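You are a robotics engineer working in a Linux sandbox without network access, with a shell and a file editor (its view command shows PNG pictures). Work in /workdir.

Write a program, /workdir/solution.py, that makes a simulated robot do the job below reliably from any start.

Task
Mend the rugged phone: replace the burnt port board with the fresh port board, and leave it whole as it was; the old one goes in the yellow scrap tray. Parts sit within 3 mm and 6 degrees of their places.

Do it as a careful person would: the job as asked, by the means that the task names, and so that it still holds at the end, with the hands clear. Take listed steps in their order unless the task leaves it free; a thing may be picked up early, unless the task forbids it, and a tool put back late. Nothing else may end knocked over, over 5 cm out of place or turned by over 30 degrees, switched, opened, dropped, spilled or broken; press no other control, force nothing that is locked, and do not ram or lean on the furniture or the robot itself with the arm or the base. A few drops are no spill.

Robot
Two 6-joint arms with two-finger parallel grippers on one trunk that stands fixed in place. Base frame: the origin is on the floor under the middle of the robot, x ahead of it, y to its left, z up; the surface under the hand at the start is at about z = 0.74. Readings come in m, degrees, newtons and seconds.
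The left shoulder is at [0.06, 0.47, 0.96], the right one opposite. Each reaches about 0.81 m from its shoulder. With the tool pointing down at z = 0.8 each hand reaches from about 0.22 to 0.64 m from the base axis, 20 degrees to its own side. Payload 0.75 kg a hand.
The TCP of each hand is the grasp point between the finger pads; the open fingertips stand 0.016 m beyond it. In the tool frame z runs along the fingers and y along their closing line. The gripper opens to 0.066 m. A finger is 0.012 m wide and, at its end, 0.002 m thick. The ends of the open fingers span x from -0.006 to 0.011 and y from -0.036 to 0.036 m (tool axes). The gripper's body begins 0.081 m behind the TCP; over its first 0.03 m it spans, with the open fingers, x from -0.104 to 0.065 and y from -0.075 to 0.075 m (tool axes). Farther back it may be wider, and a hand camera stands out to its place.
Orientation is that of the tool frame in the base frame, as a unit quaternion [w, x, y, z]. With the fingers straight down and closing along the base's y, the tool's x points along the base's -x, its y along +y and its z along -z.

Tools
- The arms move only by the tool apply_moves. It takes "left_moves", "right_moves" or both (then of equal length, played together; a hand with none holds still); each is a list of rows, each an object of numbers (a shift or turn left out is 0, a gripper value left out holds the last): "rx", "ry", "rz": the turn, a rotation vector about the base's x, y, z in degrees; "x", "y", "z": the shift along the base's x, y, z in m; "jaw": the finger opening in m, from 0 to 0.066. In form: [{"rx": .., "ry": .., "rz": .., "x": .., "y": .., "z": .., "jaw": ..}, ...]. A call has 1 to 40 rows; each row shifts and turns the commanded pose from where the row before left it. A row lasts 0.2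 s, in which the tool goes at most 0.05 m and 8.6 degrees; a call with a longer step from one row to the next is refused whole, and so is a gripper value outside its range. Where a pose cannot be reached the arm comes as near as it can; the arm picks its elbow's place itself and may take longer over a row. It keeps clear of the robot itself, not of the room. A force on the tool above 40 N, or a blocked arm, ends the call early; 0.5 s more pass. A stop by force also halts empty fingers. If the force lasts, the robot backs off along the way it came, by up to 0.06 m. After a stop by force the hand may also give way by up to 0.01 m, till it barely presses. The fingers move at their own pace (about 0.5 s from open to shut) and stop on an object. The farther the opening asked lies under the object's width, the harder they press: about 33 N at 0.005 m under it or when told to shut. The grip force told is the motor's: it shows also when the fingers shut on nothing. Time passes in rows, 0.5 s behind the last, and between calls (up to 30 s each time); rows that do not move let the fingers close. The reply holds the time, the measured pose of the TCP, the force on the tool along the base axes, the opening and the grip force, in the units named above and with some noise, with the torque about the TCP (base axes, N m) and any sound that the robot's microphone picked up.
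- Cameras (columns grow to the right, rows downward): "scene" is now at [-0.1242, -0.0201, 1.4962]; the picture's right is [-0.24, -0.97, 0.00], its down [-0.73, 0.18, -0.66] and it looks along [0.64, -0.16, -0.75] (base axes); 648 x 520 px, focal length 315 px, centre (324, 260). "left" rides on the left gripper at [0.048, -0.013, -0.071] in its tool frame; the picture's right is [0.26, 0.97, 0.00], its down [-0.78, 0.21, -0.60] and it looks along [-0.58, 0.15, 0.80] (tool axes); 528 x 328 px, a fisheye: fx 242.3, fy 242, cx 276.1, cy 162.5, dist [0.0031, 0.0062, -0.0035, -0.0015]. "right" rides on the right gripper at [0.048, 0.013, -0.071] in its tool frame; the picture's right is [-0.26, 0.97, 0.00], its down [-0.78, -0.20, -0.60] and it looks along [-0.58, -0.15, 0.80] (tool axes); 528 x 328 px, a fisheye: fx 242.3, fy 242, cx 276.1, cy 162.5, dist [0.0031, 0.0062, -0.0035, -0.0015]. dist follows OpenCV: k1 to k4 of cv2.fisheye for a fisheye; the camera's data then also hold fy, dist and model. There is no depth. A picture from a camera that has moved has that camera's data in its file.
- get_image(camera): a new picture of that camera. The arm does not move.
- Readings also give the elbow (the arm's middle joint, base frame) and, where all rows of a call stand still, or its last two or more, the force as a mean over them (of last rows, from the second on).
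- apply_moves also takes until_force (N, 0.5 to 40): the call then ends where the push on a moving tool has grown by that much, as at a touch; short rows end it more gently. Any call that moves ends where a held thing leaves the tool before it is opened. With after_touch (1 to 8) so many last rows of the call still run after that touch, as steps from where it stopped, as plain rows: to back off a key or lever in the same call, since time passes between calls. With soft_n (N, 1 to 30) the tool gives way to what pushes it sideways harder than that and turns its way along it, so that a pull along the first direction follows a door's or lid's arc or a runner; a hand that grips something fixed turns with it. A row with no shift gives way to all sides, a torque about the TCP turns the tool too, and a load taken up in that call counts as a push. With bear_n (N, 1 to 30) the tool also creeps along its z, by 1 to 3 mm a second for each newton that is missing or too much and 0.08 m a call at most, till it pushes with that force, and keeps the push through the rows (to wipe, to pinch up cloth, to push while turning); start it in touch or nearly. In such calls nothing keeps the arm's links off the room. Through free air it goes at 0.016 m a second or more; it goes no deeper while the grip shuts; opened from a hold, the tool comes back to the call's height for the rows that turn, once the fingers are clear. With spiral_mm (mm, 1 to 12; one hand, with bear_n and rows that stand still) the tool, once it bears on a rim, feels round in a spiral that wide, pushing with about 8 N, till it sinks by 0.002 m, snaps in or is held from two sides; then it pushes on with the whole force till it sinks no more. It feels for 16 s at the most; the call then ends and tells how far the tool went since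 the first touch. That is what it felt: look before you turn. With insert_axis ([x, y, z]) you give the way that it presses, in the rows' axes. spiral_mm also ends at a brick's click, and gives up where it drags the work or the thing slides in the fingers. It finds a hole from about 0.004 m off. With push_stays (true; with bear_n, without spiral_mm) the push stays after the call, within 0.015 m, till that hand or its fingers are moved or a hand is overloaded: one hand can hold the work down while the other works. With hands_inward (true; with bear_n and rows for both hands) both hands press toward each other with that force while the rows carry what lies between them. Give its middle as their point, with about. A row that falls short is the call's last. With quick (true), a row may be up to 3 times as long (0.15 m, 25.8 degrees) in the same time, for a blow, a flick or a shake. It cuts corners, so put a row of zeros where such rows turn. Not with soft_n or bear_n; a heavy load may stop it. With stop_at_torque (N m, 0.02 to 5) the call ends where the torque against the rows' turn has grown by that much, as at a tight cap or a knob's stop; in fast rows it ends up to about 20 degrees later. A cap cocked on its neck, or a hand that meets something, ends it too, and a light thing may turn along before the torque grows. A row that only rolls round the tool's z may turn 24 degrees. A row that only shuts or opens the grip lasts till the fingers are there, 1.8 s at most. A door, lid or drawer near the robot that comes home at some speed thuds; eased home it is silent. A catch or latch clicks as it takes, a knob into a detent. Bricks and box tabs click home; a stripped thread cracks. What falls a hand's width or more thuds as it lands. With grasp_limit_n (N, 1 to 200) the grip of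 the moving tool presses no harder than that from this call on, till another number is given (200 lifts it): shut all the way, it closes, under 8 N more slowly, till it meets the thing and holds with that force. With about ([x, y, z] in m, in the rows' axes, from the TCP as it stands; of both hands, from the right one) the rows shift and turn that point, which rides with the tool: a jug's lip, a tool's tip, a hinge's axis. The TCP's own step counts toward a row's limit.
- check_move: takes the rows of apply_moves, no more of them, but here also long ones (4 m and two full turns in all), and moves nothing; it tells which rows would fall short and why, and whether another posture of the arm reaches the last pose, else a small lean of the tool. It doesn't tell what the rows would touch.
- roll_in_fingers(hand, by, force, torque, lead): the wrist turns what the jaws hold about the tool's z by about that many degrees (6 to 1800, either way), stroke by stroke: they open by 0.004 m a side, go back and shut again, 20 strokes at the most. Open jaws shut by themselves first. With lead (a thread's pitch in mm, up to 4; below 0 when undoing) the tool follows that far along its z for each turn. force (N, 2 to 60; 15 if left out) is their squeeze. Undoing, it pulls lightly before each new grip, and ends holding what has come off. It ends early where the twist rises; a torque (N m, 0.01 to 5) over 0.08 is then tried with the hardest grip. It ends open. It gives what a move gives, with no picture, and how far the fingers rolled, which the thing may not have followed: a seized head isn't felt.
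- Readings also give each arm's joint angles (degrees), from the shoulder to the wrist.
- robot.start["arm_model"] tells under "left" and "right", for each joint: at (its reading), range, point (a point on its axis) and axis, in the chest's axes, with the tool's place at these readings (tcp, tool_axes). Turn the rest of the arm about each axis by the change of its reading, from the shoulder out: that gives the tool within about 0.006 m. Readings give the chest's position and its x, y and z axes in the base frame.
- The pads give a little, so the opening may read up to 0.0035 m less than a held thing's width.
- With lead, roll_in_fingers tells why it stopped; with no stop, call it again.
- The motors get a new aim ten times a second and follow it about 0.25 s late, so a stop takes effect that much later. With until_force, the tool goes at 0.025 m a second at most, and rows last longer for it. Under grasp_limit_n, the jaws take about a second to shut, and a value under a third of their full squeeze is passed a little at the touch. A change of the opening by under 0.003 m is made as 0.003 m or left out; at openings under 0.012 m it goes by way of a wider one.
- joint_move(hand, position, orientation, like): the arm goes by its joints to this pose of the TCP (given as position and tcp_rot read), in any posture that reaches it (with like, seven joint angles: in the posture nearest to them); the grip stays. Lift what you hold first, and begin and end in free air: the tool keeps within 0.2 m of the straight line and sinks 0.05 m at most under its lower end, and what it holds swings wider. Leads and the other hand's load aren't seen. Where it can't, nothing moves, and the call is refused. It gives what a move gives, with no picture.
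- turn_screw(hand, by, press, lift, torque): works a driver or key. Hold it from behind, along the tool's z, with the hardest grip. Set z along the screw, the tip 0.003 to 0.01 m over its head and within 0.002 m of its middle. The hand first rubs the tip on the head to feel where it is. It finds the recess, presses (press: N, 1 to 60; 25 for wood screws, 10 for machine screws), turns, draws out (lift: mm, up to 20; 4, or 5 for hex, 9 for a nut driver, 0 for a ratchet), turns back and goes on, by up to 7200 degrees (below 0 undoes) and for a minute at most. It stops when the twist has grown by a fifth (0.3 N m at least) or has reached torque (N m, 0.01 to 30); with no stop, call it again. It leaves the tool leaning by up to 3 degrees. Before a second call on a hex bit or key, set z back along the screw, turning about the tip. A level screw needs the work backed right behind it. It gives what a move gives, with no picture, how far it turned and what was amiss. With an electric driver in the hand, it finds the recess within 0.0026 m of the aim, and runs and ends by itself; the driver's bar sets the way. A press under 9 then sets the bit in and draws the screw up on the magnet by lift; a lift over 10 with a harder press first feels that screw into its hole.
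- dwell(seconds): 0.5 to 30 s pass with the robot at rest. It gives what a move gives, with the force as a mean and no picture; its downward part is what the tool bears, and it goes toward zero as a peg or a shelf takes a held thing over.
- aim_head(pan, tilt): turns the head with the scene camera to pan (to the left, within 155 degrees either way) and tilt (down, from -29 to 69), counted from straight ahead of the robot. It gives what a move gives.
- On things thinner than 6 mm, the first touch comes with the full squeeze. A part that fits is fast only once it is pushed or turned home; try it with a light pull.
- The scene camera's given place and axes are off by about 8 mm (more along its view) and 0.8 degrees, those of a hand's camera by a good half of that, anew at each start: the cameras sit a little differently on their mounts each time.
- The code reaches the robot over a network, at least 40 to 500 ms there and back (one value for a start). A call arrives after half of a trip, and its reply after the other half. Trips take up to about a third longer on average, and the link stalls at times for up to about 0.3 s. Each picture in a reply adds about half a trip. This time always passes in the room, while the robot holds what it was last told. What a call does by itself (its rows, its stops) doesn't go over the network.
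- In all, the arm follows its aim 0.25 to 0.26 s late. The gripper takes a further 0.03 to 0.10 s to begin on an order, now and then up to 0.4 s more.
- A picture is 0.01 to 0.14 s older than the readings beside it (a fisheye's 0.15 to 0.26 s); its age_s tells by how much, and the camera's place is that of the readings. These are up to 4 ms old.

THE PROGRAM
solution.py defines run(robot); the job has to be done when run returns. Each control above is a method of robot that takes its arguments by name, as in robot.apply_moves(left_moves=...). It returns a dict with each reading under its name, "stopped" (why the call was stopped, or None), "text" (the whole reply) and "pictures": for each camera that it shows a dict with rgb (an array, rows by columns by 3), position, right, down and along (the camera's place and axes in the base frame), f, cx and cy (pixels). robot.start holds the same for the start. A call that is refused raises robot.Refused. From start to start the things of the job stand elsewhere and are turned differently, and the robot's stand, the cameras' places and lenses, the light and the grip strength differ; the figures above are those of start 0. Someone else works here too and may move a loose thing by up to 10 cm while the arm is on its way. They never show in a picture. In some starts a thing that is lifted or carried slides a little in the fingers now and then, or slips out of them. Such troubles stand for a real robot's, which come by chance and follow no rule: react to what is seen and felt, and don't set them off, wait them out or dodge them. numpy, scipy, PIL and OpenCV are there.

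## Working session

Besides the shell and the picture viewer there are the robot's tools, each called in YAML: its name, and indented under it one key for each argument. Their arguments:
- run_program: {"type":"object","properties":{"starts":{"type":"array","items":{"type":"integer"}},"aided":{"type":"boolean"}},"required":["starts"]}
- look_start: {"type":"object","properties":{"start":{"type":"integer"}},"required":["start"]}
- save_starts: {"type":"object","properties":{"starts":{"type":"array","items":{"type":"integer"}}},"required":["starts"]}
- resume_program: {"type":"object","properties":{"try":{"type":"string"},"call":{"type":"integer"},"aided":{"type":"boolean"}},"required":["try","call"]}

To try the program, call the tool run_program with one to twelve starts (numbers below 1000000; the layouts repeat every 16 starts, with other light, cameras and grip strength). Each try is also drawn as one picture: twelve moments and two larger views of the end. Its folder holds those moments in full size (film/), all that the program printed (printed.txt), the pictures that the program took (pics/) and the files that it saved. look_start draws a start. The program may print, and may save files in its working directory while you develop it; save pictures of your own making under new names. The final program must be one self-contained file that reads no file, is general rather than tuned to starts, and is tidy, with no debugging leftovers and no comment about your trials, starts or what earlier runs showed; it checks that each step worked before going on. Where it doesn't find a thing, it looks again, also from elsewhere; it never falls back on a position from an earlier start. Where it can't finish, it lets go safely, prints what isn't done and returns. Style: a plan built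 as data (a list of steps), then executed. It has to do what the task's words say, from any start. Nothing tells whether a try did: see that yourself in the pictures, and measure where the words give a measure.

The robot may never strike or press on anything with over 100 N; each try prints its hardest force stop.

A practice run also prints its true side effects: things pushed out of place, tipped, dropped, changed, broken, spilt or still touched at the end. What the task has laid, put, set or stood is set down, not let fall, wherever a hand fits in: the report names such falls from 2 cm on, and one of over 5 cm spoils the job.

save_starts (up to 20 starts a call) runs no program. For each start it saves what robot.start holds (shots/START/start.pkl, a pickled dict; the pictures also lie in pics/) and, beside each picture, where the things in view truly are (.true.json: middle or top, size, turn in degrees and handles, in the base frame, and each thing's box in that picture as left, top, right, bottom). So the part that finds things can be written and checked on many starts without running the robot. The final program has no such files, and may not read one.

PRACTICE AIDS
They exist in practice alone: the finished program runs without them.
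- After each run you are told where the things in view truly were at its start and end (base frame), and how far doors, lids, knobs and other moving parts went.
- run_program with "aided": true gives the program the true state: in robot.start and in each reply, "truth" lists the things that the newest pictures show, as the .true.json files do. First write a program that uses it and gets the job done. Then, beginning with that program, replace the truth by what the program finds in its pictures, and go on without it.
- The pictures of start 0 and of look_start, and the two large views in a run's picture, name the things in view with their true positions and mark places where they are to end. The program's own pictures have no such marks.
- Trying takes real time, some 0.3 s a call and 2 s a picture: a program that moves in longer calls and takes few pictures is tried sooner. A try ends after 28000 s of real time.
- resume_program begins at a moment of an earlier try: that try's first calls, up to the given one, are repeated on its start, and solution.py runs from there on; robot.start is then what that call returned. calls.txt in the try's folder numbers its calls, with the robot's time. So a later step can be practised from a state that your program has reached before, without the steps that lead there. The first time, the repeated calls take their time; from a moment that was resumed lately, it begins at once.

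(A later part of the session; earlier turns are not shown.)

View /workdir/pics/s1.png

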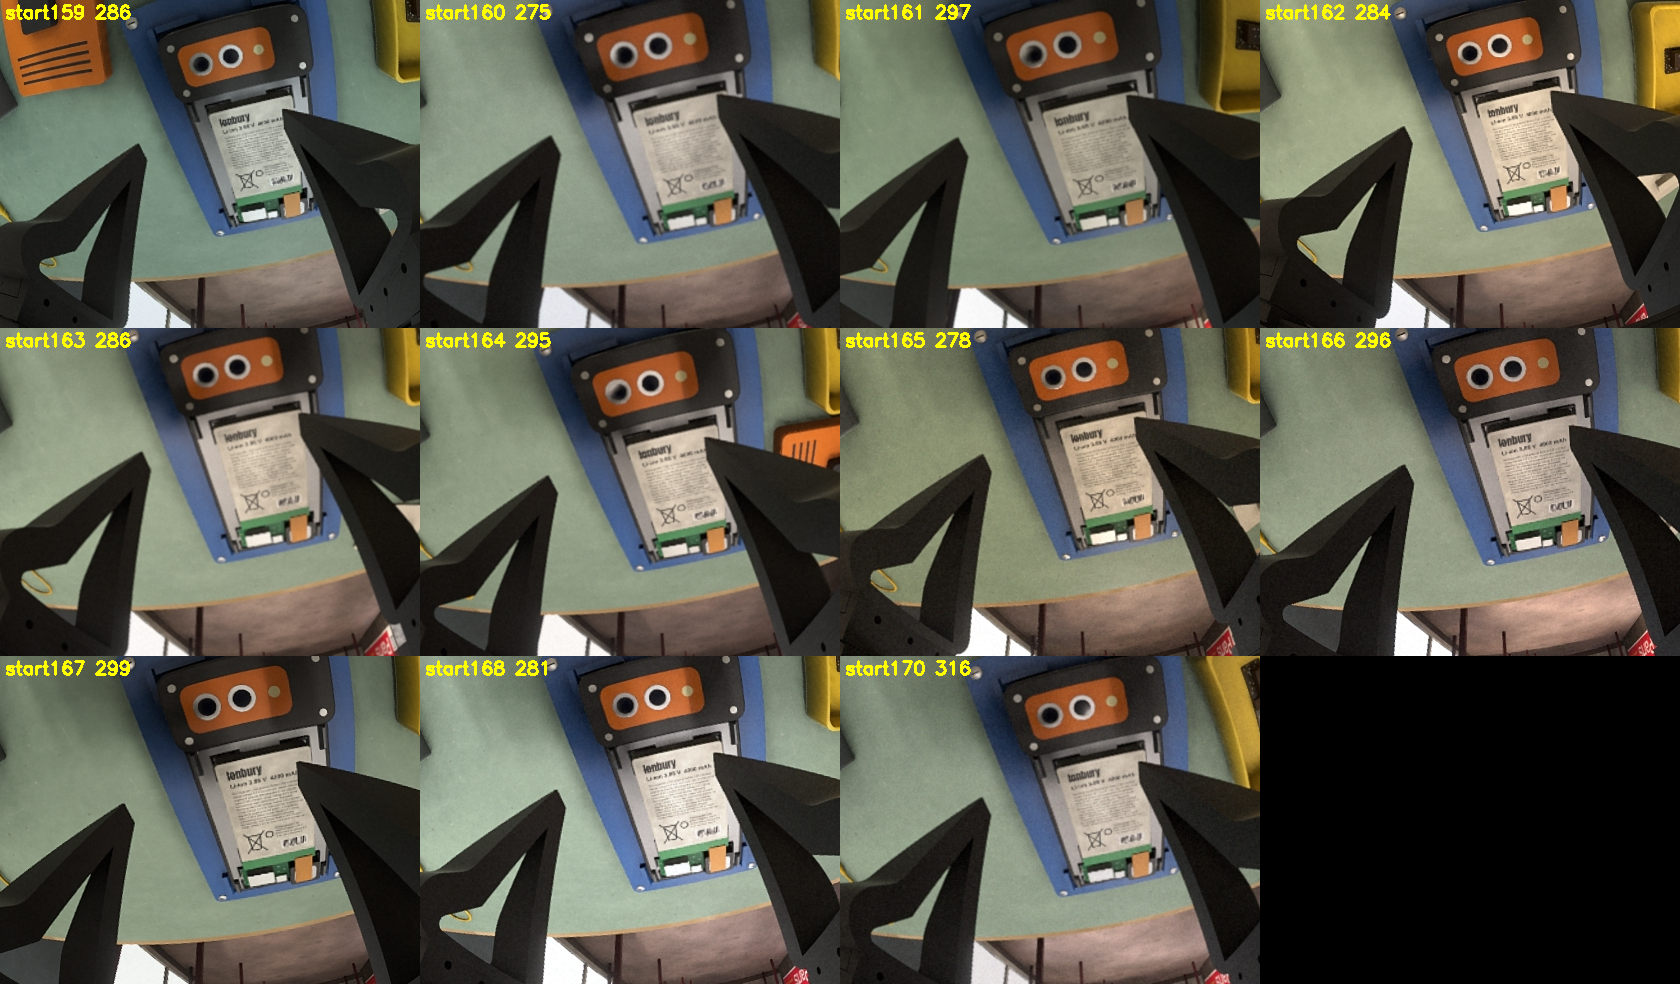

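run_program:
  starts: [171,172,173,174,175,176,177,178,179,180,181,185]

```text
start 171: the program ran to its end; ended at 472 s after 343 calls; force stops 0; side effects: none; picture: runs/074_start171/film.png
truly, at the start (base frame, m): fresh port board middle [0.323, -0.102, 0.756], turned 168.0 degrees; orange back cover middle [0.5, -0.116, 0.768], turned 180.0 degrees; yellow scrap tray top [0.35, -0.205, 0.744], turned -180.0 degrees; leaflet middle [0.501, -0.423, 0.873], turned 165.0 degrees; board rest middle [0.323, -0.102, 0.746], turned 168.0 degrees; yellow scrap tray middle [0.35, -0.205, 0.752], turned -180.0 degrees; rugged phone middle [0.5, -0.135, 0.759], turned 180.0 degrees
truly, at the end (base frame, m): fresh port board middle [0.5, -0.073, 0.761], turned -180.0 degrees; orange back cover middle [0.5, -0.116, 0.768], turned -180.0 degrees; burnt port board middle [0.35, -0.206, 0.748], turned 179.0 degrees; yellow scrap tray top [0.35, -0.205, 0.744], turned -180.0 degrees; board rest middle [0.323, -0.102, 0.746], turned 168.0 degrees; yellow scrap tray middle [0.35, -0.205, 0.752], turned -180.0 degrees; rugged phone middle [0.5, -0.135, 0.759], turned -180.0 degrees; leaflet middle [0.501, -0.423, 0.873], turned 165.0 degrees
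take the battery out: the battery slipped out of the fingers
The phone is mended, and the burnt board lies in the tray.

start 172: the program ran to its end; ended at 416 s after 309 calls; force stops 0; side effects: none; picture: runs/074_start172/film.png
truly, at the start (base frame, m): fresh port board middle [0.344, -0.019, 0.756], turned 169.0 degrees; orange back cover middle [0.5, -0.116, 0.768], turned -180.0 degrees; yellow scrap tray top [0.35, -0.205, 0.744], turned -180.0 degrees; board rest middle [0.344, -0.019, 0.746], turned 169.0 degrees; yellow scrap tray middle [0.35, -0.205, 0.752], turned -180.0 degrees; rugged phone middle [0.5, -0.135, 0.759], turned -180.0 degrees; leaflet middle [0.545, -0.433, 0.873], turned -174.0 degrees
truly, at the end (base frame, m): fresh port board middle [0.5, -0.073, 0.761], turned -180.0 degrees; orange back cover middle [0.5, -0.116, 0.768], turned -180.0 degrees; burnt port board middle [0.349, -0.205, 0.748], turned 179.0 degrees; yellow scrap tray top [0.35, -0.205, 0.744], turned -180.0 degrees; yellow scrap tray middle [0.35, -0.205, 0.752], turned -180.0 degrees; board rest middle [0.344, -0.02, 0.746], turned 169.0 degrees; rugged phone middle [0.5, -0.135, 0.759], turned -180.0 degrees; leaflet middle [0.545, -0.433, 0.873], turned -174.0 degrees
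put the fresh board in: the arm was stopped in row 2 (right hand): the held thing left the tool; the commanded pose is now the measured one
The phone is mended, and the burnt board lies in the tray.

start 173: the program ran to its end; ended at 482 s after 282 calls; force stops 0; side effects: none; picture: runs/074_start173/film.png
truly, at the start (base frame, m): fresh port board middle [0.333, -0.074, 0.756], turned 155.0 degrees; orange back cover middle [0.5, -0.166, 0.768], turned 180.0 degrees; yellow scrap tray top [0.35, -0.255, 0.744], turned -180.0 degrees; board rest middle [0.333, -0.074, 0.746], turned 155.0 degrees; leaflet middle [0.501, -0.518, 0.873], turned 178.0 degrees; yellow scrap tray middle [0.35, -0.255, 0.752], turned -180.0 degrees; rugged phone middle [0.5, -0.185, 0.759], turned 180.0 degrees
truly, at the end (base frame, m): fresh port board middle [0.5, -0.123, 0.761], turned -179.0 degrees; orange back cover middle [0.5, -0.166, 0.768], turned -180.0 degrees; burnt port board middle [0.351, -0.254, 0.748], turned -180.0 degrees; yellow scrap tray top [0.35, -0.255, 0.744], turned -180.0 degrees; yellow scrap tray middle [0.35, -0.255, 0.752], turned -180.0 degrees; board rest middle [0.333, -0.074, 0.746], turned 155.0 degrees; rugged phone middle [0.5, -0.185, 0.759], turned -180.0 degrees; leaflet middle [0.501, -0.518, 0.873], turned 178.0 degrees
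The phone is mended, and the burnt board lies in the tray.

start 174: the program ran to its end; ended at 565 s after 319 calls; force stops 0; side effects: none; picture: runs/074_start174/film.png
truly, at the start (base frame, m): fresh port board middle [0.328, -0.08, 0.756], turned -174.0 degrees; orange back cover middle [0.5, -0.116, 0.768], turned -180.0 degrees; yellow scrap tray top [0.35, -0.205, 0.744], turned -180.0 degrees; yellow scrap tray middle [0.35, -0.205, 0.752], turned -180.0 degrees; board rest middle [0.328, -0.08, 0.746], turned -174.0 degrees; rugged phone middle [0.5, -0.135, 0.759], turned -180.0 degrees; leaflet middle [0.518, -0.459, 0.873], turned -179.0 degrees
truly, at the end (base frame, m): fresh port board middle [0.5, -0.073, 0.761], turned -180.0 degrees; orange back cover middle [0.5, -0.116, 0.768], turned -180.0 degrees; burnt port board middle [0.349, -0.207, 0.748], turned 180.0 degrees; yellow scrap tray top [0.35, -0.205, 0.744], turned -180.0 degrees; board rest middle [0.328, -0.08, 0.746], turned -174.0 degrees; yellow scrap tray middle [0.35, -0.205, 0.752], turned -180.0 degrees; rugged phone middle [0.5, -0.135, 0.759], turned -180.0 degrees; leaflet middle [0.518, -0.459, 0.873], turned -179.0 degrees
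press the cover home: the cover isn't where it was
The phone is mended, and the burnt board lies in the tray.

start 175: the program ran to its end; ended at 479 s after 299 calls; force stops 0; side effects: none; picture: runs/074_start175/film.png
truly, at the start (base frame, m): fresh port board middle [0.343, -0.038, 0.756], turned -165.0 degrees; orange back cover middle [0.5, -0.116, 0.768], turned 180.0 degrees; yellow scrap tray top [0.35, -0.205, 0.744], turned -180.0 degrees; yellow scrap tray middle [0.35, -0.205, 0.752], turned -180.0 degrees; leaflet middle [0.52, -0.443, 0.873], turned 168.0 degrees; board rest middle [0.343, -0.038, 0.746], turned -165.0 degrees; rugged phone middle [0.5, -0.135, 0.759], turned 180.0 degrees
truly, at the end (base frame, m): fresh port board middle [0.501, -0.073, 0.761], turned -180.0 degrees; orange back cover middle [0.5, -0.115, 0.768], turned -180.0 degrees; burnt port board middle [0.348, -0.207, 0.748], turned 180.0 degrees; yellow scrap tray top [0.35, -0.205, 0.744], turned 180.0 degrees; yellow scrap tray middle [0.35, -0.205, 0.752], turned 180.0 degrees; board rest middle [0.343, -0.038, 0.746], turned -165.0 degrees; rugged phone middle [0.5, -0.135, 0.759], turned 180.0 degrees; leaflet middle [0.52, -0.443, 0.873], turned 168.0 degrees
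The phone is mended, and the burnt board lies in the tray.

start 176: the program ran to its end; ended at 436 s after 283 calls; force stops 0; side effects: none; picture: runs/074_start176/film.png
truly, at the start (base frame, m): fresh port board middle [0.36, -0.071, 0.756], turned -150.0 degrees; orange back cover middle [0.5, -0.116, 0.768], turned 180.0 degrees; yellow scrap tray top [0.35, -0.205, 0.744], turned -180.0 degrees; board rest middle [0.36, -0.071, 0.746], turned -150.0 degrees; leaflet middle [0.529, -0.468, 0.873], turned 174.0 degrees; yellow scrap tray middle [0.35, -0.205, 0.752], turned -180.0 degrees; rugged phone middle [0.5, -0.135, 0.759], turned 180.0 degrees
truly, at the end (base frame, m): fresh port board middle [0.5, -0.073, 0.761], turned 180.0 degrees; orange back cover middle [0.5, -0.116, 0.768], turned 180.0 degrees; burnt port board middle [0.347, -0.205, 0.748], turned 180.0 degrees; yellow scrap tray top [0.35, -0.205, 0.744], turned 180.0 degrees; board rest middle [0.36, -0.071, 0.746], turned -150.0 degrees; yellow scrap tray middle [0.35, -0.205, 0.752], turned 180.0 degrees; rugged phone middle [0.5, -0.135, 0.759], turned 180.0 degrees; leaflet middle [0.529, -0.468, 0.873], turned 174.0 degrees
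The phone is mended, and the burnt board lies in the tray.

start 177: the program ran to its end; ended at 459 s after 341 calls; force stops 0; side effects: none; picture: runs/074_start177/film.png
truly, at the start (base frame, m): fresh port board middle [0.348, -0.057, 0.756], turned 169.0 degrees; orange back cover middle [0.5, -0.116, 0.768], turned 180.0 degrees; yellow scrap tray top [0.37, -0.181, 0.744], turned 174.0 degrees; board rest middle [0.348, -0.057, 0.746], turned 169.0 degrees; yellow scrap tray middle [0.37, -0.181, 0.752], turned 174.0 degrees; rugged phone middle [0.5, -0.135, 0.759], turned 180.0 degrees; leaflet middle [0.505, -0.464, 0.873], turned -175.0 degrees
truly, at the end (base frame, m): fresh port board middle [0.5, -0.074, 0.761], turned -180.0 degrees; orange back cover middle [0.5, -0.116, 0.768], turned 180.0 degrees; burnt port board middle [0.368, -0.18, 0.748], turned 175.0 degrees; yellow scrap tray top [0.37, -0.181, 0.744], turned 174.0 degrees; board rest middle [0.348, -0.057, 0.746], turned 169.0 degrees; yellow scrap tray middle [0.37, -0.181, 0.752], turned 174.0 degrees; rugged phone middle [0.5, -0.135, 0.759], turned 180.0 degrees; leaflet middle [0.505, -0.464, 0.873], turned -175.0 degrees
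put the battery back: the battery slipped out of the fingers
The phone is mended, and the burnt board lies in the tray.

start 178: the program ran to its end; ended at 267 s after 173 calls; force stops 2, the hardest at 45 N; side effects: none; picture: runs/074_start178/film.png
truly, at the start (base frame, m): fresh port board middle [0.354, -0.047, 0.756], turned -153.0 degrees; orange back cover middle [0.5, -0.116, 0.768], turned 180.0 degrees; yellow scrap tray top [0.357, -0.163, 0.744], turned -176.0 degrees; yellow scrap tray middle [0.357, -0.163, 0.752], turned -176.0 degrees; rugged phone middle [0.5, -0.135, 0.759], turned 180.0 degrees; board rest middle [0.354, -0.047, 0.746], turned -153.0 degrees; leaflet middle [0.527, -0.493, 0.873], turned -174.0 degrees
truly, at the end (base frame, m): fresh port board middle [0.358, -0.036, 0.756], turned -157.0 degrees; speaker module middle [0.485, -0.074, 0.762], turned 180.0 degrees; large battery middle [0.452, -0.197, 0.769], turned 140.0 degrees; orange back cover middle [0.499, -0.291, 0.751], turned 90.0 degrees; burnt port board middle [0.501, -0.074, 0.761], turned -180.0 degrees; yellow scrap tray top [0.387, -0.124, 0.744], turned -180.0 degrees; yellow scrap tray middle [0.387, -0.124, 0.752], turned -180.0 degrees; board rest middle [0.358, -0.036, 0.746], turned -156.0 degrees; rugged phone middle [0.5, -0.135, 0.759], turned -180.0 degrees; leaflet middle [0.527, -0.493, 0.873], turned -174.0 degrees
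take the battery out: the battery slipped out of the fingers
take the battery out: something holds the hand back
take the battery out: something holds the hand back
take the battery out: the battery isn't where it was
take the battery out: something holds the hand back
take the battery out: the arm was stopped in row 3 (right hand): the force on the tool passed its limit at 45 N (the readings are from after the stop); the commanded pose is now the measured one
take the battery out: the arm was stopped in row 3 (right hand): the force on the tool passed its limit at 40 N (the readings are from after the stop); the commanded pose is now the measured one
take the battery out: the battery isn't where it was
Not done: take the battery out; take the speaker out; put the burnt board in the tray; put the fresh board in; put the speaker back; put the battery back; press the cover home; draw the hand away.

start 179: the program ran to its end; ended at 394 s after 303 calls; force stops 0; side effects: none; picture: runs/074_start179/film.png
truly, at the start (base frame, m): fresh port board middle [0.418, -0.067, 0.756], turned 163.0 degrees; orange back cover middle [0.55, -0.166, 0.768], turned 180.0 degrees; yellow scrap tray top [0.4, -0.255, 0.744], turned -180.0 degrees; board rest middle [0.418, -0.067, 0.746], turned 163.0 degrees; leaflet middle [0.571, -0.526, 0.873], turned -172.0 degrees; yellow scrap tray middle [0.4, -0.255, 0.752], turned -180.0 degrees; rugged phone middle [0.55, -0.185, 0.759], turned 180.0 degrees
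truly, at the end (base frame, m): fresh port board middle [0.549, -0.123, 0.761], turned -180.0 degrees; orange back cover middle [0.55, -0.166, 0.768], turned -180.0 degrees; burnt port board middle [0.399, -0.255, 0.748], turned 180.0 degrees; yellow scrap tray top [0.4, -0.255, 0.744], turned -180.0 degrees; yellow scrap tray middle [0.4, -0.255, 0.752], turned -180.0 degrees; board rest middle [0.418, -0.067, 0.746], turned 163.0 degrees; rugged phone middle [0.55, -0.185, 0.759], turned -180.0 degrees; leaflet middle [0.571, -0.526, 0.873], turned -172.0 degrees
The phone is mended, and the burnt board lies in the tray.

start 180: the program ran to its end; ended at 399 s after 292 calls; force stops 0; side effects: none; picture: runs/074_start180/film.png
truly, at the start (base frame, m): fresh port board middle [0.337, -0.024, 0.756], turned 173.0 degrees; orange back cover middle [0.5, -0.116, 0.768], turned 180.0 degrees; yellow scrap tray top [0.35, -0.205, 0.744], turned -180.0 degrees; board rest middle [0.337, -0.024, 0.746], turned 173.0 degrees; yellow scrap tray middle [0.35, -0.205, 0.752], turned -180.0 degrees; rugged phone middle [0.5, -0.135, 0.759], turned 180.0 degrees; leaflet middle [0.515, -0.484, 0.873], turned 176.0 degrees
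truly, at the end (base frame, m): fresh port board middle [0.5, -0.073, 0.761], turned -180.0 degrees; orange back cover middle [0.5, -0.116, 0.768], turned -180.0 degrees; burnt port board middle [0.351, -0.207, 0.748], turned 179.0 degrees; yellow scrap tray top [0.35, -0.205, 0.744], turned 180.0 degrees; yellow scrap tray middle [0.35, -0.205, 0.752], turned 180.0 degrees; board rest middle [0.337, -0.024, 0.746], turned 173.0 degrees; rugged phone middle [0.5, -0.135, 0.759], turned -180.0 degrees; leaflet middle [0.515, -0.484, 0.873], turned 176.0 degrees
The phone is mended, and the burnt board lies in the tray.

start 181: the program ran to its end; ended at 369 s after 285 calls; force stops 0; side effects: none; picture: runs/074_start181/film.png
truly, at the start (base frame, m): fresh port board middle [0.331, -0.048, 0.756], turned -148.0 degrees; orange back cover middle [0.5, -0.116, 0.768], turned 180.0 degrees; yellow scrap tray top [0.35, -0.205, 0.744], turned -180.0 degrees; leaflet middle [0.522, -0.489, 0.873], turned -179.0 degrees; yellow scrap tray middle [0.35, -0.205, 0.752], turned -180.0 degrees; board rest middle [0.331, -0.048, 0.746], turned -148.0 degrees; rugged phone middle [0.5, -0.135, 0.759], turned 180.0 degrees
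truly, at the end (base frame, m): fresh port board middle [0.5, -0.073, 0.761], turned 180.0 degrees; orange back cover middle [0.5, -0.116, 0.768], turned -180.0 degrees; burnt port board middle [0.348, -0.206, 0.748], turned 180.0 degrees; yellow scrap tray top [0.35, -0.205, 0.744], turned -180.0 degrees; board rest middle [0.331, -0.048, 0.746], turned -148.0 degrees; yellow scrap tray middle [0.35, -0.205, 0.752], turned -180.0 degrees; rugged phone middle [0.5, -0.135, 0.759], turned -180.0 degrees; leaflet middle [0.522, -0.489, 0.873], turned -179.0 degrees
The phone is mended, and the burnt board lies in the tray.

start 185: the program ran to its end; ended at 428 s after 323 calls; force stops 0; side effects: none; picture: runs/074_start185/film.png
truly, at the start (base frame, m): fresh port board middle [0.345, -0.08, 0.756], turned 170.0 degrees; orange back cover middle [0.5, -0.116, 0.768], turned -180.0 degrees; yellow scrap tray top [0.35, -0.205, 0.744], turned -180.0 degrees; board rest middle [0.345, -0.08, 0.746], turned 170.0 degrees; yellow scrap tray middle [0.35, -0.205, 0.752], turned -180.0 degrees; rugged phone middle [0.5, -0.135, 0.759], turned -180.0 degrees; leaflet middle [0.543, -0.435, 0.873], turned 162.0 degrees
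truly, at the end (base frame, m): fresh port board middle [0.5, -0.072, 0.761], turned 179.0 degrees; orange back cover middle [0.5, -0.115, 0.768], turned -180.0 degrees; burnt port board middle [0.348, -0.204, 0.748], turned -180.0 degrees; yellow scrap tray top [0.35, -0.205, 0.744], turned -180.0 degrees; board rest middle [0.345, -0.08, 0.746], turned 170.0 degrees; yellow scrap tray middle [0.35, -0.205, 0.752], turned -180.0 degrees; rugged phone middle [0.5, -0.134, 0.759], turned -180.0 degrees; leaflet middle [0.543, -0.435, 0.873], turned 162.0 degrees
put the speaker back: the speaker slipped out of the fingers
The phone is mended, and the burnt board lies in the tray.
```

```bash
cd /workdir && cat src/d_arm.py; grep -n '#\|"""' src/c_vision.py | cut -c1-130
```

```text
# ---------------------------------------------------------------- the arm

JOINTS = [0, 1, 3, 4, 5, 6]
PLAY = np.array([0.3, 0.8, 0.3, 0.18, 0.1, 0.25]) * DEG
SAG = np.array([0.0, 2.3, 1.3, 0.0, 0.0, 0.0]) * DEG
SHOULDER_MOST = 66.0 * DEG
ELBOW_LEAST = 28.0 * DEG
WRIST_LEAST = 6.0 * DEG
STILL = {"x": 0.0}
ROW_KEYS = ("x", "y", "z", "rx", "ry", "rz")
CREEP_TIME = np.array([15.0, 40.0, 12.0, 30.0, 30.0, 40.0])
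SMALL_TURN = np.array([0.1, 0.08, 0.15, 0.1, 0.05, 0.15]) * DEG


class Chain:
    """The arm's kinematics."""

    def __init__(self, start):
        model, chest = start["arm_model"]["right"], np.array(start["chest position"])
        self.zero = np.radians(model["at"])[JOINTS]
        self.range = np.radians(model["range"])[JOINTS]
        self.range[1, 1], self.range[2, 0], self.range[4, 0] = SHOULDER_MOST, ELBOW_LEAST, WRIST_LEAST
        self.points = np.array(model["point"])[JOINTS] + chest
        axes = np.array(model["axis"])[JOINTS]
        self.axes = axes / np.linalg.norm(axes, axis=1, keepdims=True)
        self.tool = pose(model["tcp"] + chest, Rotation.from_matrix(np.transpose(model["tool_axes"])).as_matrix())

    def forward(self, joints):
        """The tool's pose and its Jacobian."""
        turns = Rotation.from_rotvec(self.axes * (joints - self.zero)[:, None]).as_matrix()
        link, axes, points = np.eye(4), [], []
        for axis, point, rotation in zip(self.axes, self.points, turns):
            axes.append(link[:3, :3] @ axis)
            points.append(apply(link, point))
            link = link @ pose(point - rotation @ point, rotation)
        tool = link @ self.tool
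        return tool, np.vstack([np.cross(axes, tool[:3, 3] - np.array(points)).T, np.transpose(axes)])

    def solve(self, target, joints):
        """The joint angles next to the given ones that put the tool at the target; None if there are none."""
        for _ in range(40):
            tool, jacobian = self.forward(joints)
            step = np.linalg.solve(jacobian.T @ jacobian + 1e-7 * np.eye(6), jacobian.T @ gap(target, tool))
            joints = joints + step * min(1, 0.3 / (abs(step).max() + 1e-12))
            if abs(step).max() < 1e-6:
                return joints
        return None

    def allows(self, joints, margin=0):
        low, high = self.range.T
        return joints is not None and ((joints > low + margin) & (joints < high - margin)).all()

    def posture(self, target):
        """The joint angles, with the elbow up, that put the tool at the target; None if there are none."""
        away = target[:3, 3] - self.points[0]
        bearing = np.degrees(np.arctan2(away[1], away[0]))
        return self.solve(target, np.radians([bearing, 40, 65, 0, 75, wrap(bearing - yaw_of(target) + 180)]))


class Arm:
    """The right arm. A joint follows only once its aim leads it by its play, and it sags under gravity."""

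    def __init__(self, robot):
        self.robot, self.chain, self.heard = robot, Chain(robot.start), []
        self.play, self.lead, self.offset, self.free_offset = PLAY * 0.9, np.zeros(6), np.zeros(6), np.zeros(6)
        self.time = robot.start["time"]
        self.note(robot.start)
        self.aim = self.joints.copy()

    def note(self, reply):
        w, *xyz = reply["right_tcp_rot"]
        read = pose(reply["right_position"], Rotation.from_quat([*xyz, w]).as_matrix())
        joints = np.radians(reply["right_joint angles"])[JOINTS]
        tool, jacobian = self.chain.forward(joints)
        weights = 1 / spread(0.1, 0.045)
        matrix = np.vstack([jacobian * weights[:, None], np.eye(6) / (0.03 * DEG)])
        self.joints = joints + np.linalg.lstsq(matrix, np.r_[gap(read, tool) * weights, np.zeros(6)], rcond=None)[0]
        self.read, self.jacobian = self.chain.forward(self.joints)
        self.width, self.twist = reply["right_grip_width"], reply["right_ft_torque"][2]
        for line in reply["text"].splitlines():
            self.heard += line.replace(",", " ").split()[1:] if line.startswith("heard:") else []
        self.lead *= np.exp((self.time - reply["time"]) / CREEP_TIME)
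        self.time = reply["time"]

    def aim_for(self, joints, lead=0):
        """The aim that leads these joint angles by so much, with the sag made up for."""
        return joints - SAG * abs(self.chain.forward(joints)[1][2]) + self.offset + lead

    def anchor(self):
        """Set the aim outright, since rows only ever add to it."""
        self.offset, self.lead = self.free_offset, np.zeros(6)
        self.aim = self.aim_for(self.joints)
        target = self.chain.forward(self.aim)[0]
        orientation = np.roll(Rotation.from_matrix(target[:3, :3]).as_quat(), 1)
        like = np.insert(np.degrees(self.aim), 2, 0.0)
        self.note(self.robot.joint_move(hand="right", position=target[:3, 3].tolist(),
                                        orientation=orientation.tolist(), like=like.tolist()))

    def send(self, aims, free=True):
        """Lead the aim through some joint angles. In free air, learn how far off they end."""
        rows, lead, last = [], self.lead, self.chain.forward(self.aim)[0]
        for aim in aims:
            target = self.chain.forward(aim)[0]
            step = gap(target, last)
            count = int(max(np.linalg.norm(step[:3]) / 0.049, np.linalg.norm(step[3:]) / (8.5 * DEG))) + 1
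            rows += [dict(zip(ROW_KEYS, (step / count / spread(1 / MM, 1)).tolist()))] * count
            lead, last, self.aim = np.clip(lead + aim - self.aim, -self.play, self.play), target, aim
        for first in range(0, len(rows), 39):
            self.play_rows(rows[first:first + 39] + [STILL])
        self.lead = lead
        if free:
            self.offset = self.offset + 0.3 * (self.aim - self.aim_for(self.joints, self.lead))

    def play_rows(self, rows, **options):
        reply = self.robot.apply_moves(right_moves=rows, **options)
        self.note(reply)
        if reply["stopped"]:
            raise Trouble(f"the arm was {reply['stopped']}")

    def path(self, start, targets, stride):
        """Joint angles along straight lines through some poses."""
        path = [self.joints]
        for target in targets:
            step = gap(target, start)
            count = int(max(np.linalg.norm(step[:3]) / stride, np.linalg.norm(step[3:]) / (7.5 * DEG))) + 1
            for k in range(1, count + 1):
                path.append(self.chain.solve(shifted(start, step * k / count), path[-1]))
                if path[-1] is None:
                    break
            if not self.chain.allows(path[-1]):
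                raise Trouble("a pose is out of reach")
            start = target

    def glide(self, *targets, stride=0.04, free=True):
        """Go straight through some poses, to within a few millimetres."""
        path = self.path(self.read, targets, stride)
        leads = np.clip(np.diff(path, axis=0) * 6, -self.play, self.play)
        aims = [self.aim_for(joints, lead) for joints, lead in zip(path[1:], leads)]
        self.send([self.aim_for(path[0], 0.7 * leads[0])] + aims + [aims[-1], self.aim_for(path[-1])], free)
        self.free_offset = self.offset

    def push(self, step, rows=1):
        """Shift the aim, and with six numbers turn it, without regard to the play."""
        start, aims = self.chain.forward(self.aim)[0], [self.aim]
        for k in range(1, rows + 1):
            aims.append(self.chain.solve(shifted(start, np.asarray(step) * k / rows), aims[-1]))
            if aims[-1] is None:
                raise Trouble("a pose is out of reach")
        self.send(aims[1:], free=False)

    def hop(self, target):
        """A short move in which only the joints that must turn are led past their play."""
        step = np.linalg.solve(self.jacobian, gap(target, self.read))
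        goal, sides = self.joints + step, np.clip(step / SMALL_TURN, -1, 1)
        self.send([self.aim_for(goal, sides * self.play)] * 2 + [self.aim_for(goal)])
        self.play = np.clip(self.play + 0.2 * sides * (goal - self.joints), 0.6 * PLAY, 1.4 * PLAY)
        if np.linalg.norm(self.jacobian[:3] @ (self.offset - self.free_offset)) > 7 * MM:
            raise Trouble("something holds the hand back")

    def trim(self, error, point, urge):
        """Work off a small level error of a point by shifting the aim only, since every turn of the aim jolts the tool.

        Sideways the base joint creeps. Outward the wrist follows, as the shoulder's aim moves within its play.
        """
        rates = self.jacobian[:3] + np.cross(self.jacobian[3:].T, point - self.read[:3, 3]).T
        sideways, outward = np.linalg.solve(rates[:2, [0, 4]], error[:2])
        slack = abs(np.sign(outward) * self.play[4] - self.lead[4])
        step = np.zeros(6)
        step[0] = (self.aim_for(self.joints) - self.aim)[0] + urge * np.clip(6 * sideways, -self.play[0], self.play[0])
        step[4] = 0.7 * outward + 0.5 * np.clip(outward / (0.1 * DEG), -1, 1) * slack
        step[1] = -step[4]
        self.push(self.jacobian[:3] @ step)

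    def settle(self, target, frame, within, tries):
        """Bring a frame that rides on the tool to where it is with the tool at the target, within six bounds."""
        trims = 0
        for _ in range(tries):
            error = gap(target @ frame, self.read @ frame)
            off = abs(error) > within
            if not off.any():
                return
            if off[2:].any() or np.linalg.norm(error[:2]) > 1.8 * MM or trims == 7:
                self.hop(target)
                trims = 0
            else:
                self.trim(error, (self.read @ frame)[:3, 3], 0.9 + 0.08 * trims)
                trims += 1

    def jaws(self, width):
        self.play_rows([{"jaw": float(width)}, STILL])

    def grip(self):
        """Shut gently, so that the arm gives way to a part that is off centre, and then squeeze."""
        for limit in (8, 200):
            self.play_rows([{"jaw": 0.0}, STILL], grasp_limit_n=limit)

    def press(self, force):
        """Push along the fingers with some force, and draw back."""
        self.play_rows([STILL] * 12, bear_n=force)
        self.play_rows([{"z": 0.008}] * 4 + [STILL])
        self.anchor()
3:# ---------------------------------------------------------------- pictures
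10:    """One picture with its lens and the camera's pose."""
30:        """Pixels of points given in the camera's frame."""
42:        """Unit directions of pixels, in the camera's frame."""
51:        """A mask of what some convex solids cover, each given by its corners."""
65:    """The image's values at an array of pixel places; zero outside of it."""
74:# ---------------------------------------------------------------- shapes and their edges
89:    """Points 2 mm apart round a rectangle with rounded corners, and the tangents there."""
108:    """A solid built of upright blocks, with points along its edges."""
129:        """Distance and colour of what each ray meets first."""
153:    """The fingers at some opening, in the hand's frame, whose origin lies between their tips."""
173:    """A shape at a pose in the work frame. While it is held, it is known by the marks on its face."""
187:    """Distance and colour that the bodies, or the bench behind them, show along some rays."""
197:    """The height of the bodies, or of the bench, at some places."""
204:    """The points on a body's edges that a view should show, with the step in colour across each."""
224:    """The sharpest edges that a picture shows within a body's outline, as points on that body; None if too few."""
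253:    """The marks of a body in a view."""
262:        """Seek each edge along its normal; notes its place and how strong it is there."""
287:        """How well the picture shows the edges after each of some steps of the body, or turns of the camera."""
301:    """How far points move along their normals in the picture as their frame is nudged."""
310:    """Move the cameras and the bodies in loose, each within its doubt, till their edges meet the pictures'.
313:    """
343:    """The step with the highest score; of steps that are nearly as good, the shortest."""
349:    """Turn the camera by that of some steps after which the edges of the bodies in marks show best."""
355:    """Move a body by that of some steps, in its own frame, after which its edges show best."""
361:    """The level poses, best first, at which a picture shows a shape's edges. Those near a likely one count more."""
```

```bash
cd /workdir && sed -n 55,180p runs/074_start178/calls.txt | cut -c1-150; ls runs/074_start178/pics/*.png | tail -75 | xargs -n1 basename | tr '\n' ' '
```

```text
55 77.0 s get_image
56 78.9 s apply_moves
57 79.0 s get_image
58 80.5 s apply_moves
59 82.5 s apply_moves
60 82.5 s get_image
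61 89.2 s apply_moves
62 90.4 s apply_moves
63 90.5 s get_image
64 92.7 s apply_moves
65 92.8 s get_image
66 93.3 s get_image
67 95.4 s apply_moves
68 95.5 s get_image
69 97.3 s apply_moves
70 98.7 s apply_moves
71 100.1 s apply_moves
72 101.5 s apply_moves
73 102.5 s apply_moves
74 104.0 s apply_moves
75 105.4 s apply_moves
76 106.7 s apply_moves
77 107.9 s apply_moves
78 108.9 s apply_moves
79 109.0 s get_image
80 111.4 s apply_moves
81 111.5 s get_image
82 113.9 s apply_moves
83 116.8 s apply_moves
84 119.3 s apply_moves
85 120.1 s joint_move
86 121.3 s apply_moves
87 122.9 s apply_moves
88 124.5 s apply_moves
89 128.7 s apply_moves
90 128.7 s get_image
91 132.3 s apply_moves
92 136.5 s apply_moves
93 136.6 s get_image
94 139.2 s apply_moves
95 139.2 s get_image
96 145.1 s apply_moves
97 146.1 s apply_moves
98 146.2 s get_image
99 149.0 s apply_moves
100 149.1 s get_image
101 151.4 s apply_moves
102 152.8 s apply_moves
103 153.6 s joint_move
104 155.6 s apply_moves
105 158.2 s apply_moves
106 159.1 s apply_moves
107 159.2 s get_image
108 161.9 s apply_moves
109 162.0 s get_image
110 164.4 s apply_moves
111 165.9 s apply_moves
112 167.2 s apply_moves
113 168.1 s joint_move
114 170.1 s apply_moves
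115 176.6 s apply_moves
116 177.6 s apply_moves
117 177.6 s get_image
118 179.2 s joint_move
119 180.2 s apply_moves
120 184.4 s apply_moves
121 184.5 s get_image
122 188.1 s apply_moves
123 191.9 s apply_moves
124 192.0 s get_image
125 194.4 s apply_moves
126 196.2 s apply_moves
127 196.3 s get_image
128 202.8 s apply_moves
129 204.0 s apply_moves
130 204.1 s get_image
131 207.0 s apply_moves
132 207.0 s get_image
133 209.7 s apply_moves
134 211.0 s apply_moves
135 211.8 s joint_move
136 213.8 s apply_moves
137 215.5 s apply_moves
138 217.3 s apply_moves
139 218.3 s apply_moves
140 218.3 s get_image
141 221.3 s apply_moves
142 221.4 s get_image
143 223.8 s apply_moves
144 225.2 s apply_moves
145 225.3 s get_image
146 227.8 s apply_moves
147 227.8 s get_image
148 230.1 s apply_moves
149 231.3 s apply_moves
150 232.1 s joint_move
151 234.3 s apply_moves
152 236.2 s apply_moves
153 237.2 s apply_moves
154 237.3 s get_image
155 240.3 s apply_moves
156 240.4 s get_image
157 242.9 s apply_moves
158 243.0 s get_image
159 245.7 s apply_moves
160 245.8 s get_image
161 247.9 s apply_moves
162 248.7 s joint_move
163 251.1 s apply_moves
164 253.0 s apply_moves
165 254.0 s apply_moves
166 254.1 s get_image
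167 257.1 s apply_moves
168 257.1 s get_image
169 259.2 s joint_move
170 261.4 s apply_moves
171 262.2 s joint_move
172 263.3 s apply_moves
173 266.5 s apply_moves
000_left.png 000_right.png 000_scene.png 006_right.png 007_scene.png 009_right.png 010_right.png 015_right.png 019_right.png 021_right.png 025_right.png 027_right.png 030_right.png 032_right.png 047_right.png 060_right.png 066_right.png 068_right.png 070_right.png 074_right.png 078_right.png 080_right.png 081_right.png 084_right.png 097_right.png 099_right.png 111_right.png 115_right.png 117_right.png 121_right.png 123_right.png 131_right.png 134_right.png 143_right.png 147_right.png 151_right.png 154_right.png 158_right.png 160_right.png 169_right.png 171_right.png 175_right.png 177_right.png 185_right.png 187_right.png 189_right.png 191_right.png 198_right.png 200_right.png 
```

View /workdir/runs/074_start178/film.png

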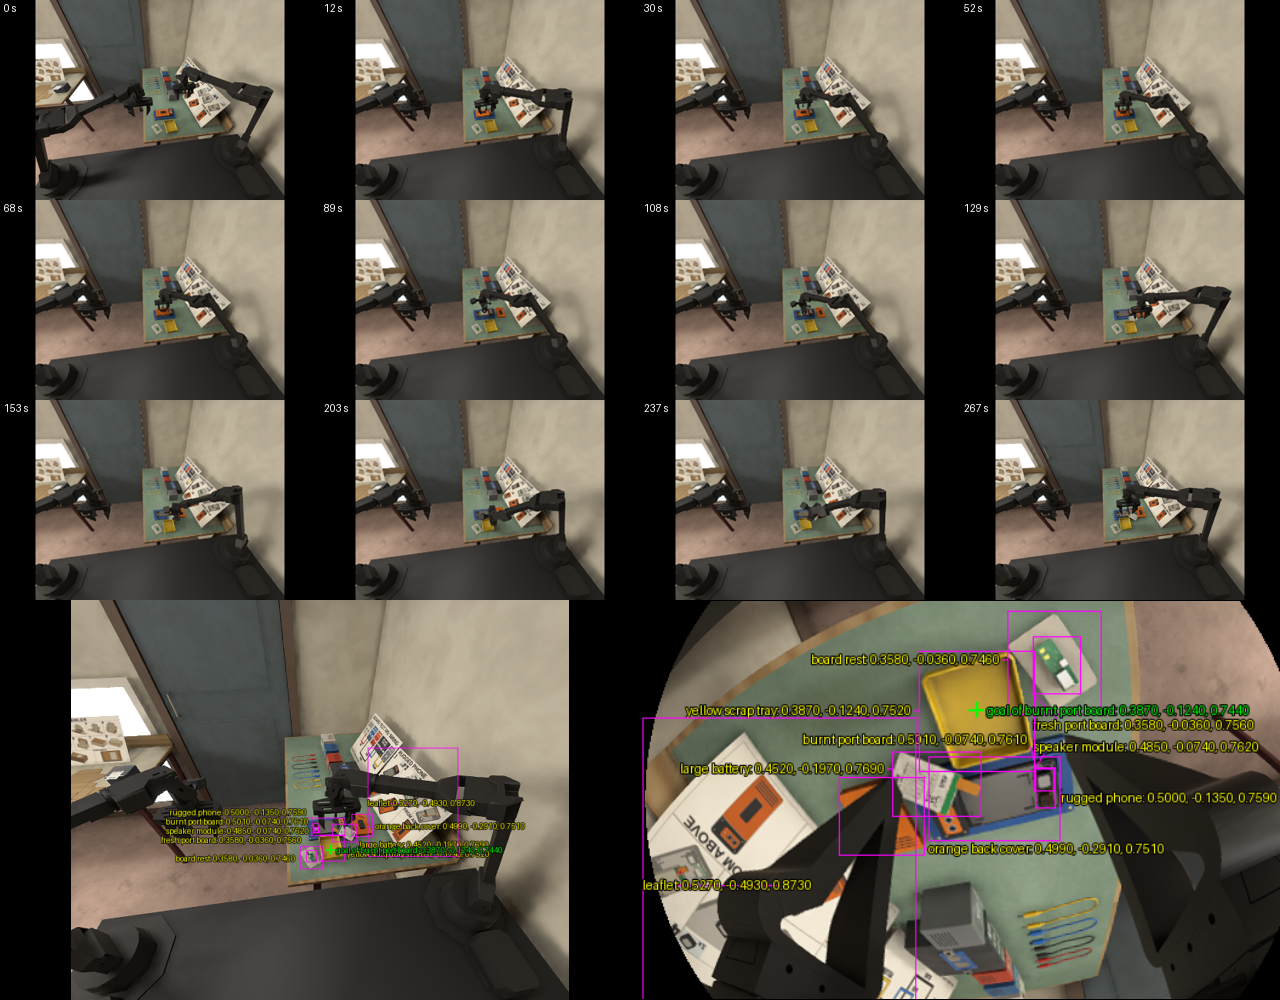

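```bash
cd /workdir && python3 - <<'E'
import cv2,numpy as np
names=['099','111','115','117','121','123','131','134','143','147','151','154','158','160','169','171']
t=[]
for n in names:
    im=cv2.imread(f'runs/074_start178/pics/{n}_right.png')[:,50:490].copy()
    cv2.putText(im,n,(5,18),0,0.6,(0,255,255),2); t.append(im)
cv2.imwrite('pics/s2.png',np.vstack([np.hstack(t[i:i+4]) for i in range(0,16,4)]))
E
cat dev/hooks.py; cat dev/drops.py
```

```text
# ---- dev hooks
import pickle, time, traceback
np.set_printoptions(precision=2, suppress=True, linewidth=220)
LOG=[]; SET=[]; JOB=[]
_print=print; _file=open('log.txt','w')
def print(*a):
    _print(*a,file=_file,flush=True)
    if traceback.extract_stack()[-2].name in('do','run') : _print(*[str(x)[:150] for x in a])
def mm(t): return as_step(t)/spread(1,1)
KEY={'fresh board':'fresh port board','burnt board':'burnt port board','speaker':'speaker module','battery':'large battery','cover':'orange back cover','phone':'rugged phone','tray':'yellow scrap tray','board rest':'board rest'}
def _wrap(cls,name,f):
    old=getattr(cls,name); setattr(cls,name,lambda self,*a,**k: f(old,self,*a,**k))
class Spy:
    def __init__(s,r): s.r=r; s.last=None; s.truth=None; s.calls=0
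    def __getattr__(s,n):
        f=getattr(s.r,n)
        if n in('start','Refused'): return f
        def g(**k):
            s.calls+=1; out=f(**k)
            s.force=out.get('right_force',getattr(s,'__dict__').get('force'))
            if n=='get_image': s.last=out['pictures'][k['camera']]; s.truth=out.get('truth')
            for l in out.get('text','').splitlines():
                if l.startswith('heard'): print('      ',l)
            if out.get('stopped'): print('       STOP',out['stopped'])
            return out
        return g
def _look(old,h,**k):
    c=h.correction; g=h.grip; t=time.process_time(); v=old(h,**k); T=h.bench.things; ph=inverse(T['phone'].pose)
    who=[f.name for f in traceback.extract_stack()[:-2] if f.name not in('<lambda>','_look','look','sight','attempt','do','_do','run','<module>')][-1]
    print(f'{h.arm.time:5.0f} #{h.robot.calls} L{len(LOG)} {who} tips',mm(ph@h.pose)[:3].round(1),'dc',((h.correction-c)/spread(1,1)).round(1),' '.join(f'{b.name[:4]}:{m.share:.2f}/{m.count}' for b,m in h.matches.items() if m.count>=12))
    if h.held: print('        ','SLID' if not np.allclose(g,h.grip,atol=1e-6) else 'held',mm(inverse(h.grip))[:3].round(1),'at',mm(ph@h.held.pose).round(1),'w',h.arm.width,[(t['centre'],t['yaw'],t['tilt']) for t in h.robot.truth or [] if t['name']==KEY[h.held.name]] or '')
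    record(h,v,who); return v
def record(h,v,tag):
    pic=dict(h.robot.last); pic['rgb']=cv2.imencode('.png',pic['rgb'])[1]
    LOG.append(dict(tag=tag,call=h.robot.calls,pic=pic,pose=v.pose,truth=h.robot.truth,things={n:(b.pose.copy(),b.shape.name) for n,b in h.bench.things.items()},read=h.arm.read,width=h.arm.width,mount=h.mount,correction=h.correction,held=h.held and h.held.name,grip=h.grip,heard=list(h.arm.heard),middle=h.bench.middle,last_seen=dict(h.bench.last_seen)))
_wrap(Hand,'look',_look)
def _settle(old,a,target,frame,within,tries):
    SET.clear(); SET.append((target,frame)); old(a,target,frame,within,tries)
    if len(SET)>1: print('         settle',' '.join(SET[1:]),'->',(gap(target@frame,a.read@frame)/spread(1,1)).round(1),'wind %.1f'%(np.linalg.norm(a.jacobian[:3]@(a.offset-a.free_offset))/MM))
    SET.clear()
_wrap(Arm,'settle',_settle)
def _mv(tag):
    def f(old,a,*args):
        if SET: SET.append(tag+'%.1f,%.1f,%.1f,%.1f'%tuple((gap(SET[0][0]@SET[0][1],a.read@SET[0][1])/spread(1,1))[[0,1,2,5]]))
        old(a,*args)
    return f
_wrap(Arm,'hop',_mv('H')); _wrap(Arm,'trim',_mv(''))
def _push(old,a,step,rows=1):
    old(a,step,rows)
    if not SET: print('         push',(np.asarray(step)[[2,5]]/(MM,DEG)).round(1) if len(step)==6 else [0.0],'read',(a.read[:3,3]/MM).round(1),'twist',a.twist,'w',a.width,a.robot.force)
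_wrap(Arm,'push',_push)
def _do(old,j,step):
    print(f'== {step.words} (t={j.arm.time:.0f}, call {j.robot.calls})'); return old(j,step)
_wrap(Job,'do',_do)
def _refit(old,b,view,body):
    m=old(b,view,body); print('         '+old.__name__,body.name,f'{m.share:.2f}/{m.count}' if isinstance(m,Match) else f'{m:.2f}/0',mm(inverse(b.things['phone'].pose)@body.pose).round(1),[(t['centre'],t['yaw'],t['tilt']) for t in JOB[0].robot.truth or [] if t['name']==KEY[body.name] and old.__name__!='refit'] or ''); return m
Bench._plain_refit=Bench.refit; _wrap(Bench,'refit',_refit); _wrap(Bench,'refit_askew',_refit)
def _locate(old,b,view,name,*a):
    r=old(b,view,name,*a); print('      locate',r and b.things[name].shape.name,r and mm(b.things[name].pose).round(1)); return r
_wrap(Bench,'locate',_locate)
def _tell(old,b,views,body):
    f=b.refit; b.refit=lambda v,x: Bench._plain_refit(b,v,x); old(b,views,body); del b.refit
    print('      FORM',body.shape.name,round(yaw_of(body.pose)),[(t['centre'],t['yaw'],t['tilt']) for t in JOB[0].robot.truth or [] if t['name']==KEY[body.name]])
_wrap(Bench,'tell_form',_tell)
def _letgo(old,h,at):
    if h.held: print('         RELEASE',h.held.name,(gap(h.held.pose,at)/spread(1,1)).round(2))
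    old(h,at)
_wrap(Hand,'let_go',_letgo)
def _cal(old,h,p):
    r=old(h,p); print('      mount',r,(gap(h.mount,MOUNT)/spread(1,1)).round(1)); return r
_wrap(Hand,'calibrate',_cal)
def _mp(old,b,view,*a):
    r=old(b,view,*a); print('      match_phone',None if r is None else mm(r).round(1)); return r
_wrap(Bench,'match_phone',_mp)
def _init(old,j,robot): old(j,robot); JOB.append(j)
_wrap(Job,'__init__',_init)
_run=run
def save():
    j=JOB[0]; pickle.dump(dict(looks=LOG,clearance=j.bench.clearance,model=j.robot.start['arm_model'],scene=getattr(j,'scene',None) and j.scene.pose),open('looks.pkl','wb'))
def resume(robot,run,index):
    D=pickle.load(open(f'/workdir/runs/{run}/looks.pkl','rb')); L=D['looks'][index]; robot.start['arm_model']=D['model']
    j=Job(Spy(robot)); b,h=j.bench,j.hand; b.clearance,b.middle,b.last_seen=D['clearance'],L['middle'],L['last_seen']
    for n,(at,d) in L['things'].items(): b.things[n]=Body(b.shapes[d if isinstance(d,str) else n],at,n)
    h.mount,h.correction,j.arm.heard=L['mount'],L['correction'],L['heard']
    ch=j.arm.chain
    for l in D['looks'][:index+1]:
        q=ch.posture(l['read'])
        if q is not None: h.fixes.append(Fix(l['read'],np.c_[ch.forward(q)[1]*JOINT_ERROR,np.diag(FRAME_ERROR)],l['correction']))
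    if L['held']: h.held,h.grip=b.things[L['held']],L['grip']
    j.arm.anchor(); return j
def run(robot):
    try: main(Spy(robot))
    except Exception: print(traceback.format_exc()); _print('DEV CRASH',traceback.format_exc()[-250:])
    finally: save()
main=_run


# ---- dev: injected drops
import random
RNG=random.Random(); DROP=dict(count=None,done=set(),step=None,chance=0.85,most=1)
def _hold(old,h,body,g):
    old(h,body,g)
    DROP['count']=RNG.randint(8,30) if DROP['step'] not in DROP['done'] and RNG.random()<DROP['chance'] else None
    DROP['done'].add(DROP['step'])
_wrap(Hand,'hold',_hold)
def _do2(old,j,step): DROP['step']=step.words; return old(j,step)
_wrap(Job,'do',_do2)
def _play(old,a,rows,**o):
    j=JOB[0]; h=j.hand
    if h.held and DROP['count'] is not None and not o and not (h.held.name=='cover' and j.clipped()) and not any('jaw' in r for r in rows):
        if DROP['count']<len(rows):
            k=DROP['count']; DROP['count']=None
            r=[dict(x) for x in rows[:k+1]]; r[-1]['jaw']=min(a.width+0.008,0.066)
            old(a,r+[STILL]); old(a,[{'jaw':0.0}])
            print('      DROP',h.held.name,'at',mm(inverse(j.bench.things['phone'].pose)@h.pose@h.grip).round(0),'w',a.width)
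            raise Trouble('the arm was stopped (injected)')
        DROP['count']-=len(rows)
    old(a,rows,**o)
_wrap(Arm,'play_rows',_play)
def _lose(old,b,name):
    print('      lose',name); old(b,name)
_wrap(Bench,'lose',_lose)
def _find(old,j,name):
    known=name in j.bench.things
    try: body=old(j,name)
    except Trouble as t:
        print('      NOTFOUND',name,[(t['centre'],t['yaw'],t['tilt']) for L in LOG[-11:] for t in L['truth'] or [] if t['name']==KEY[name] and 'centre' in t][:1])
        if 'found' in str(t): raise SystemError('stop')
        raise
    if not known: print('      FOUND',name,mm(body.pose).round(1),[(t['centre'],t['yaw'],t['tilt']) for t in j.robot.truth or [] if t['name']==KEY[name] and 'centre' in t])
    return body
_wrap(Job,'find',_find)
```

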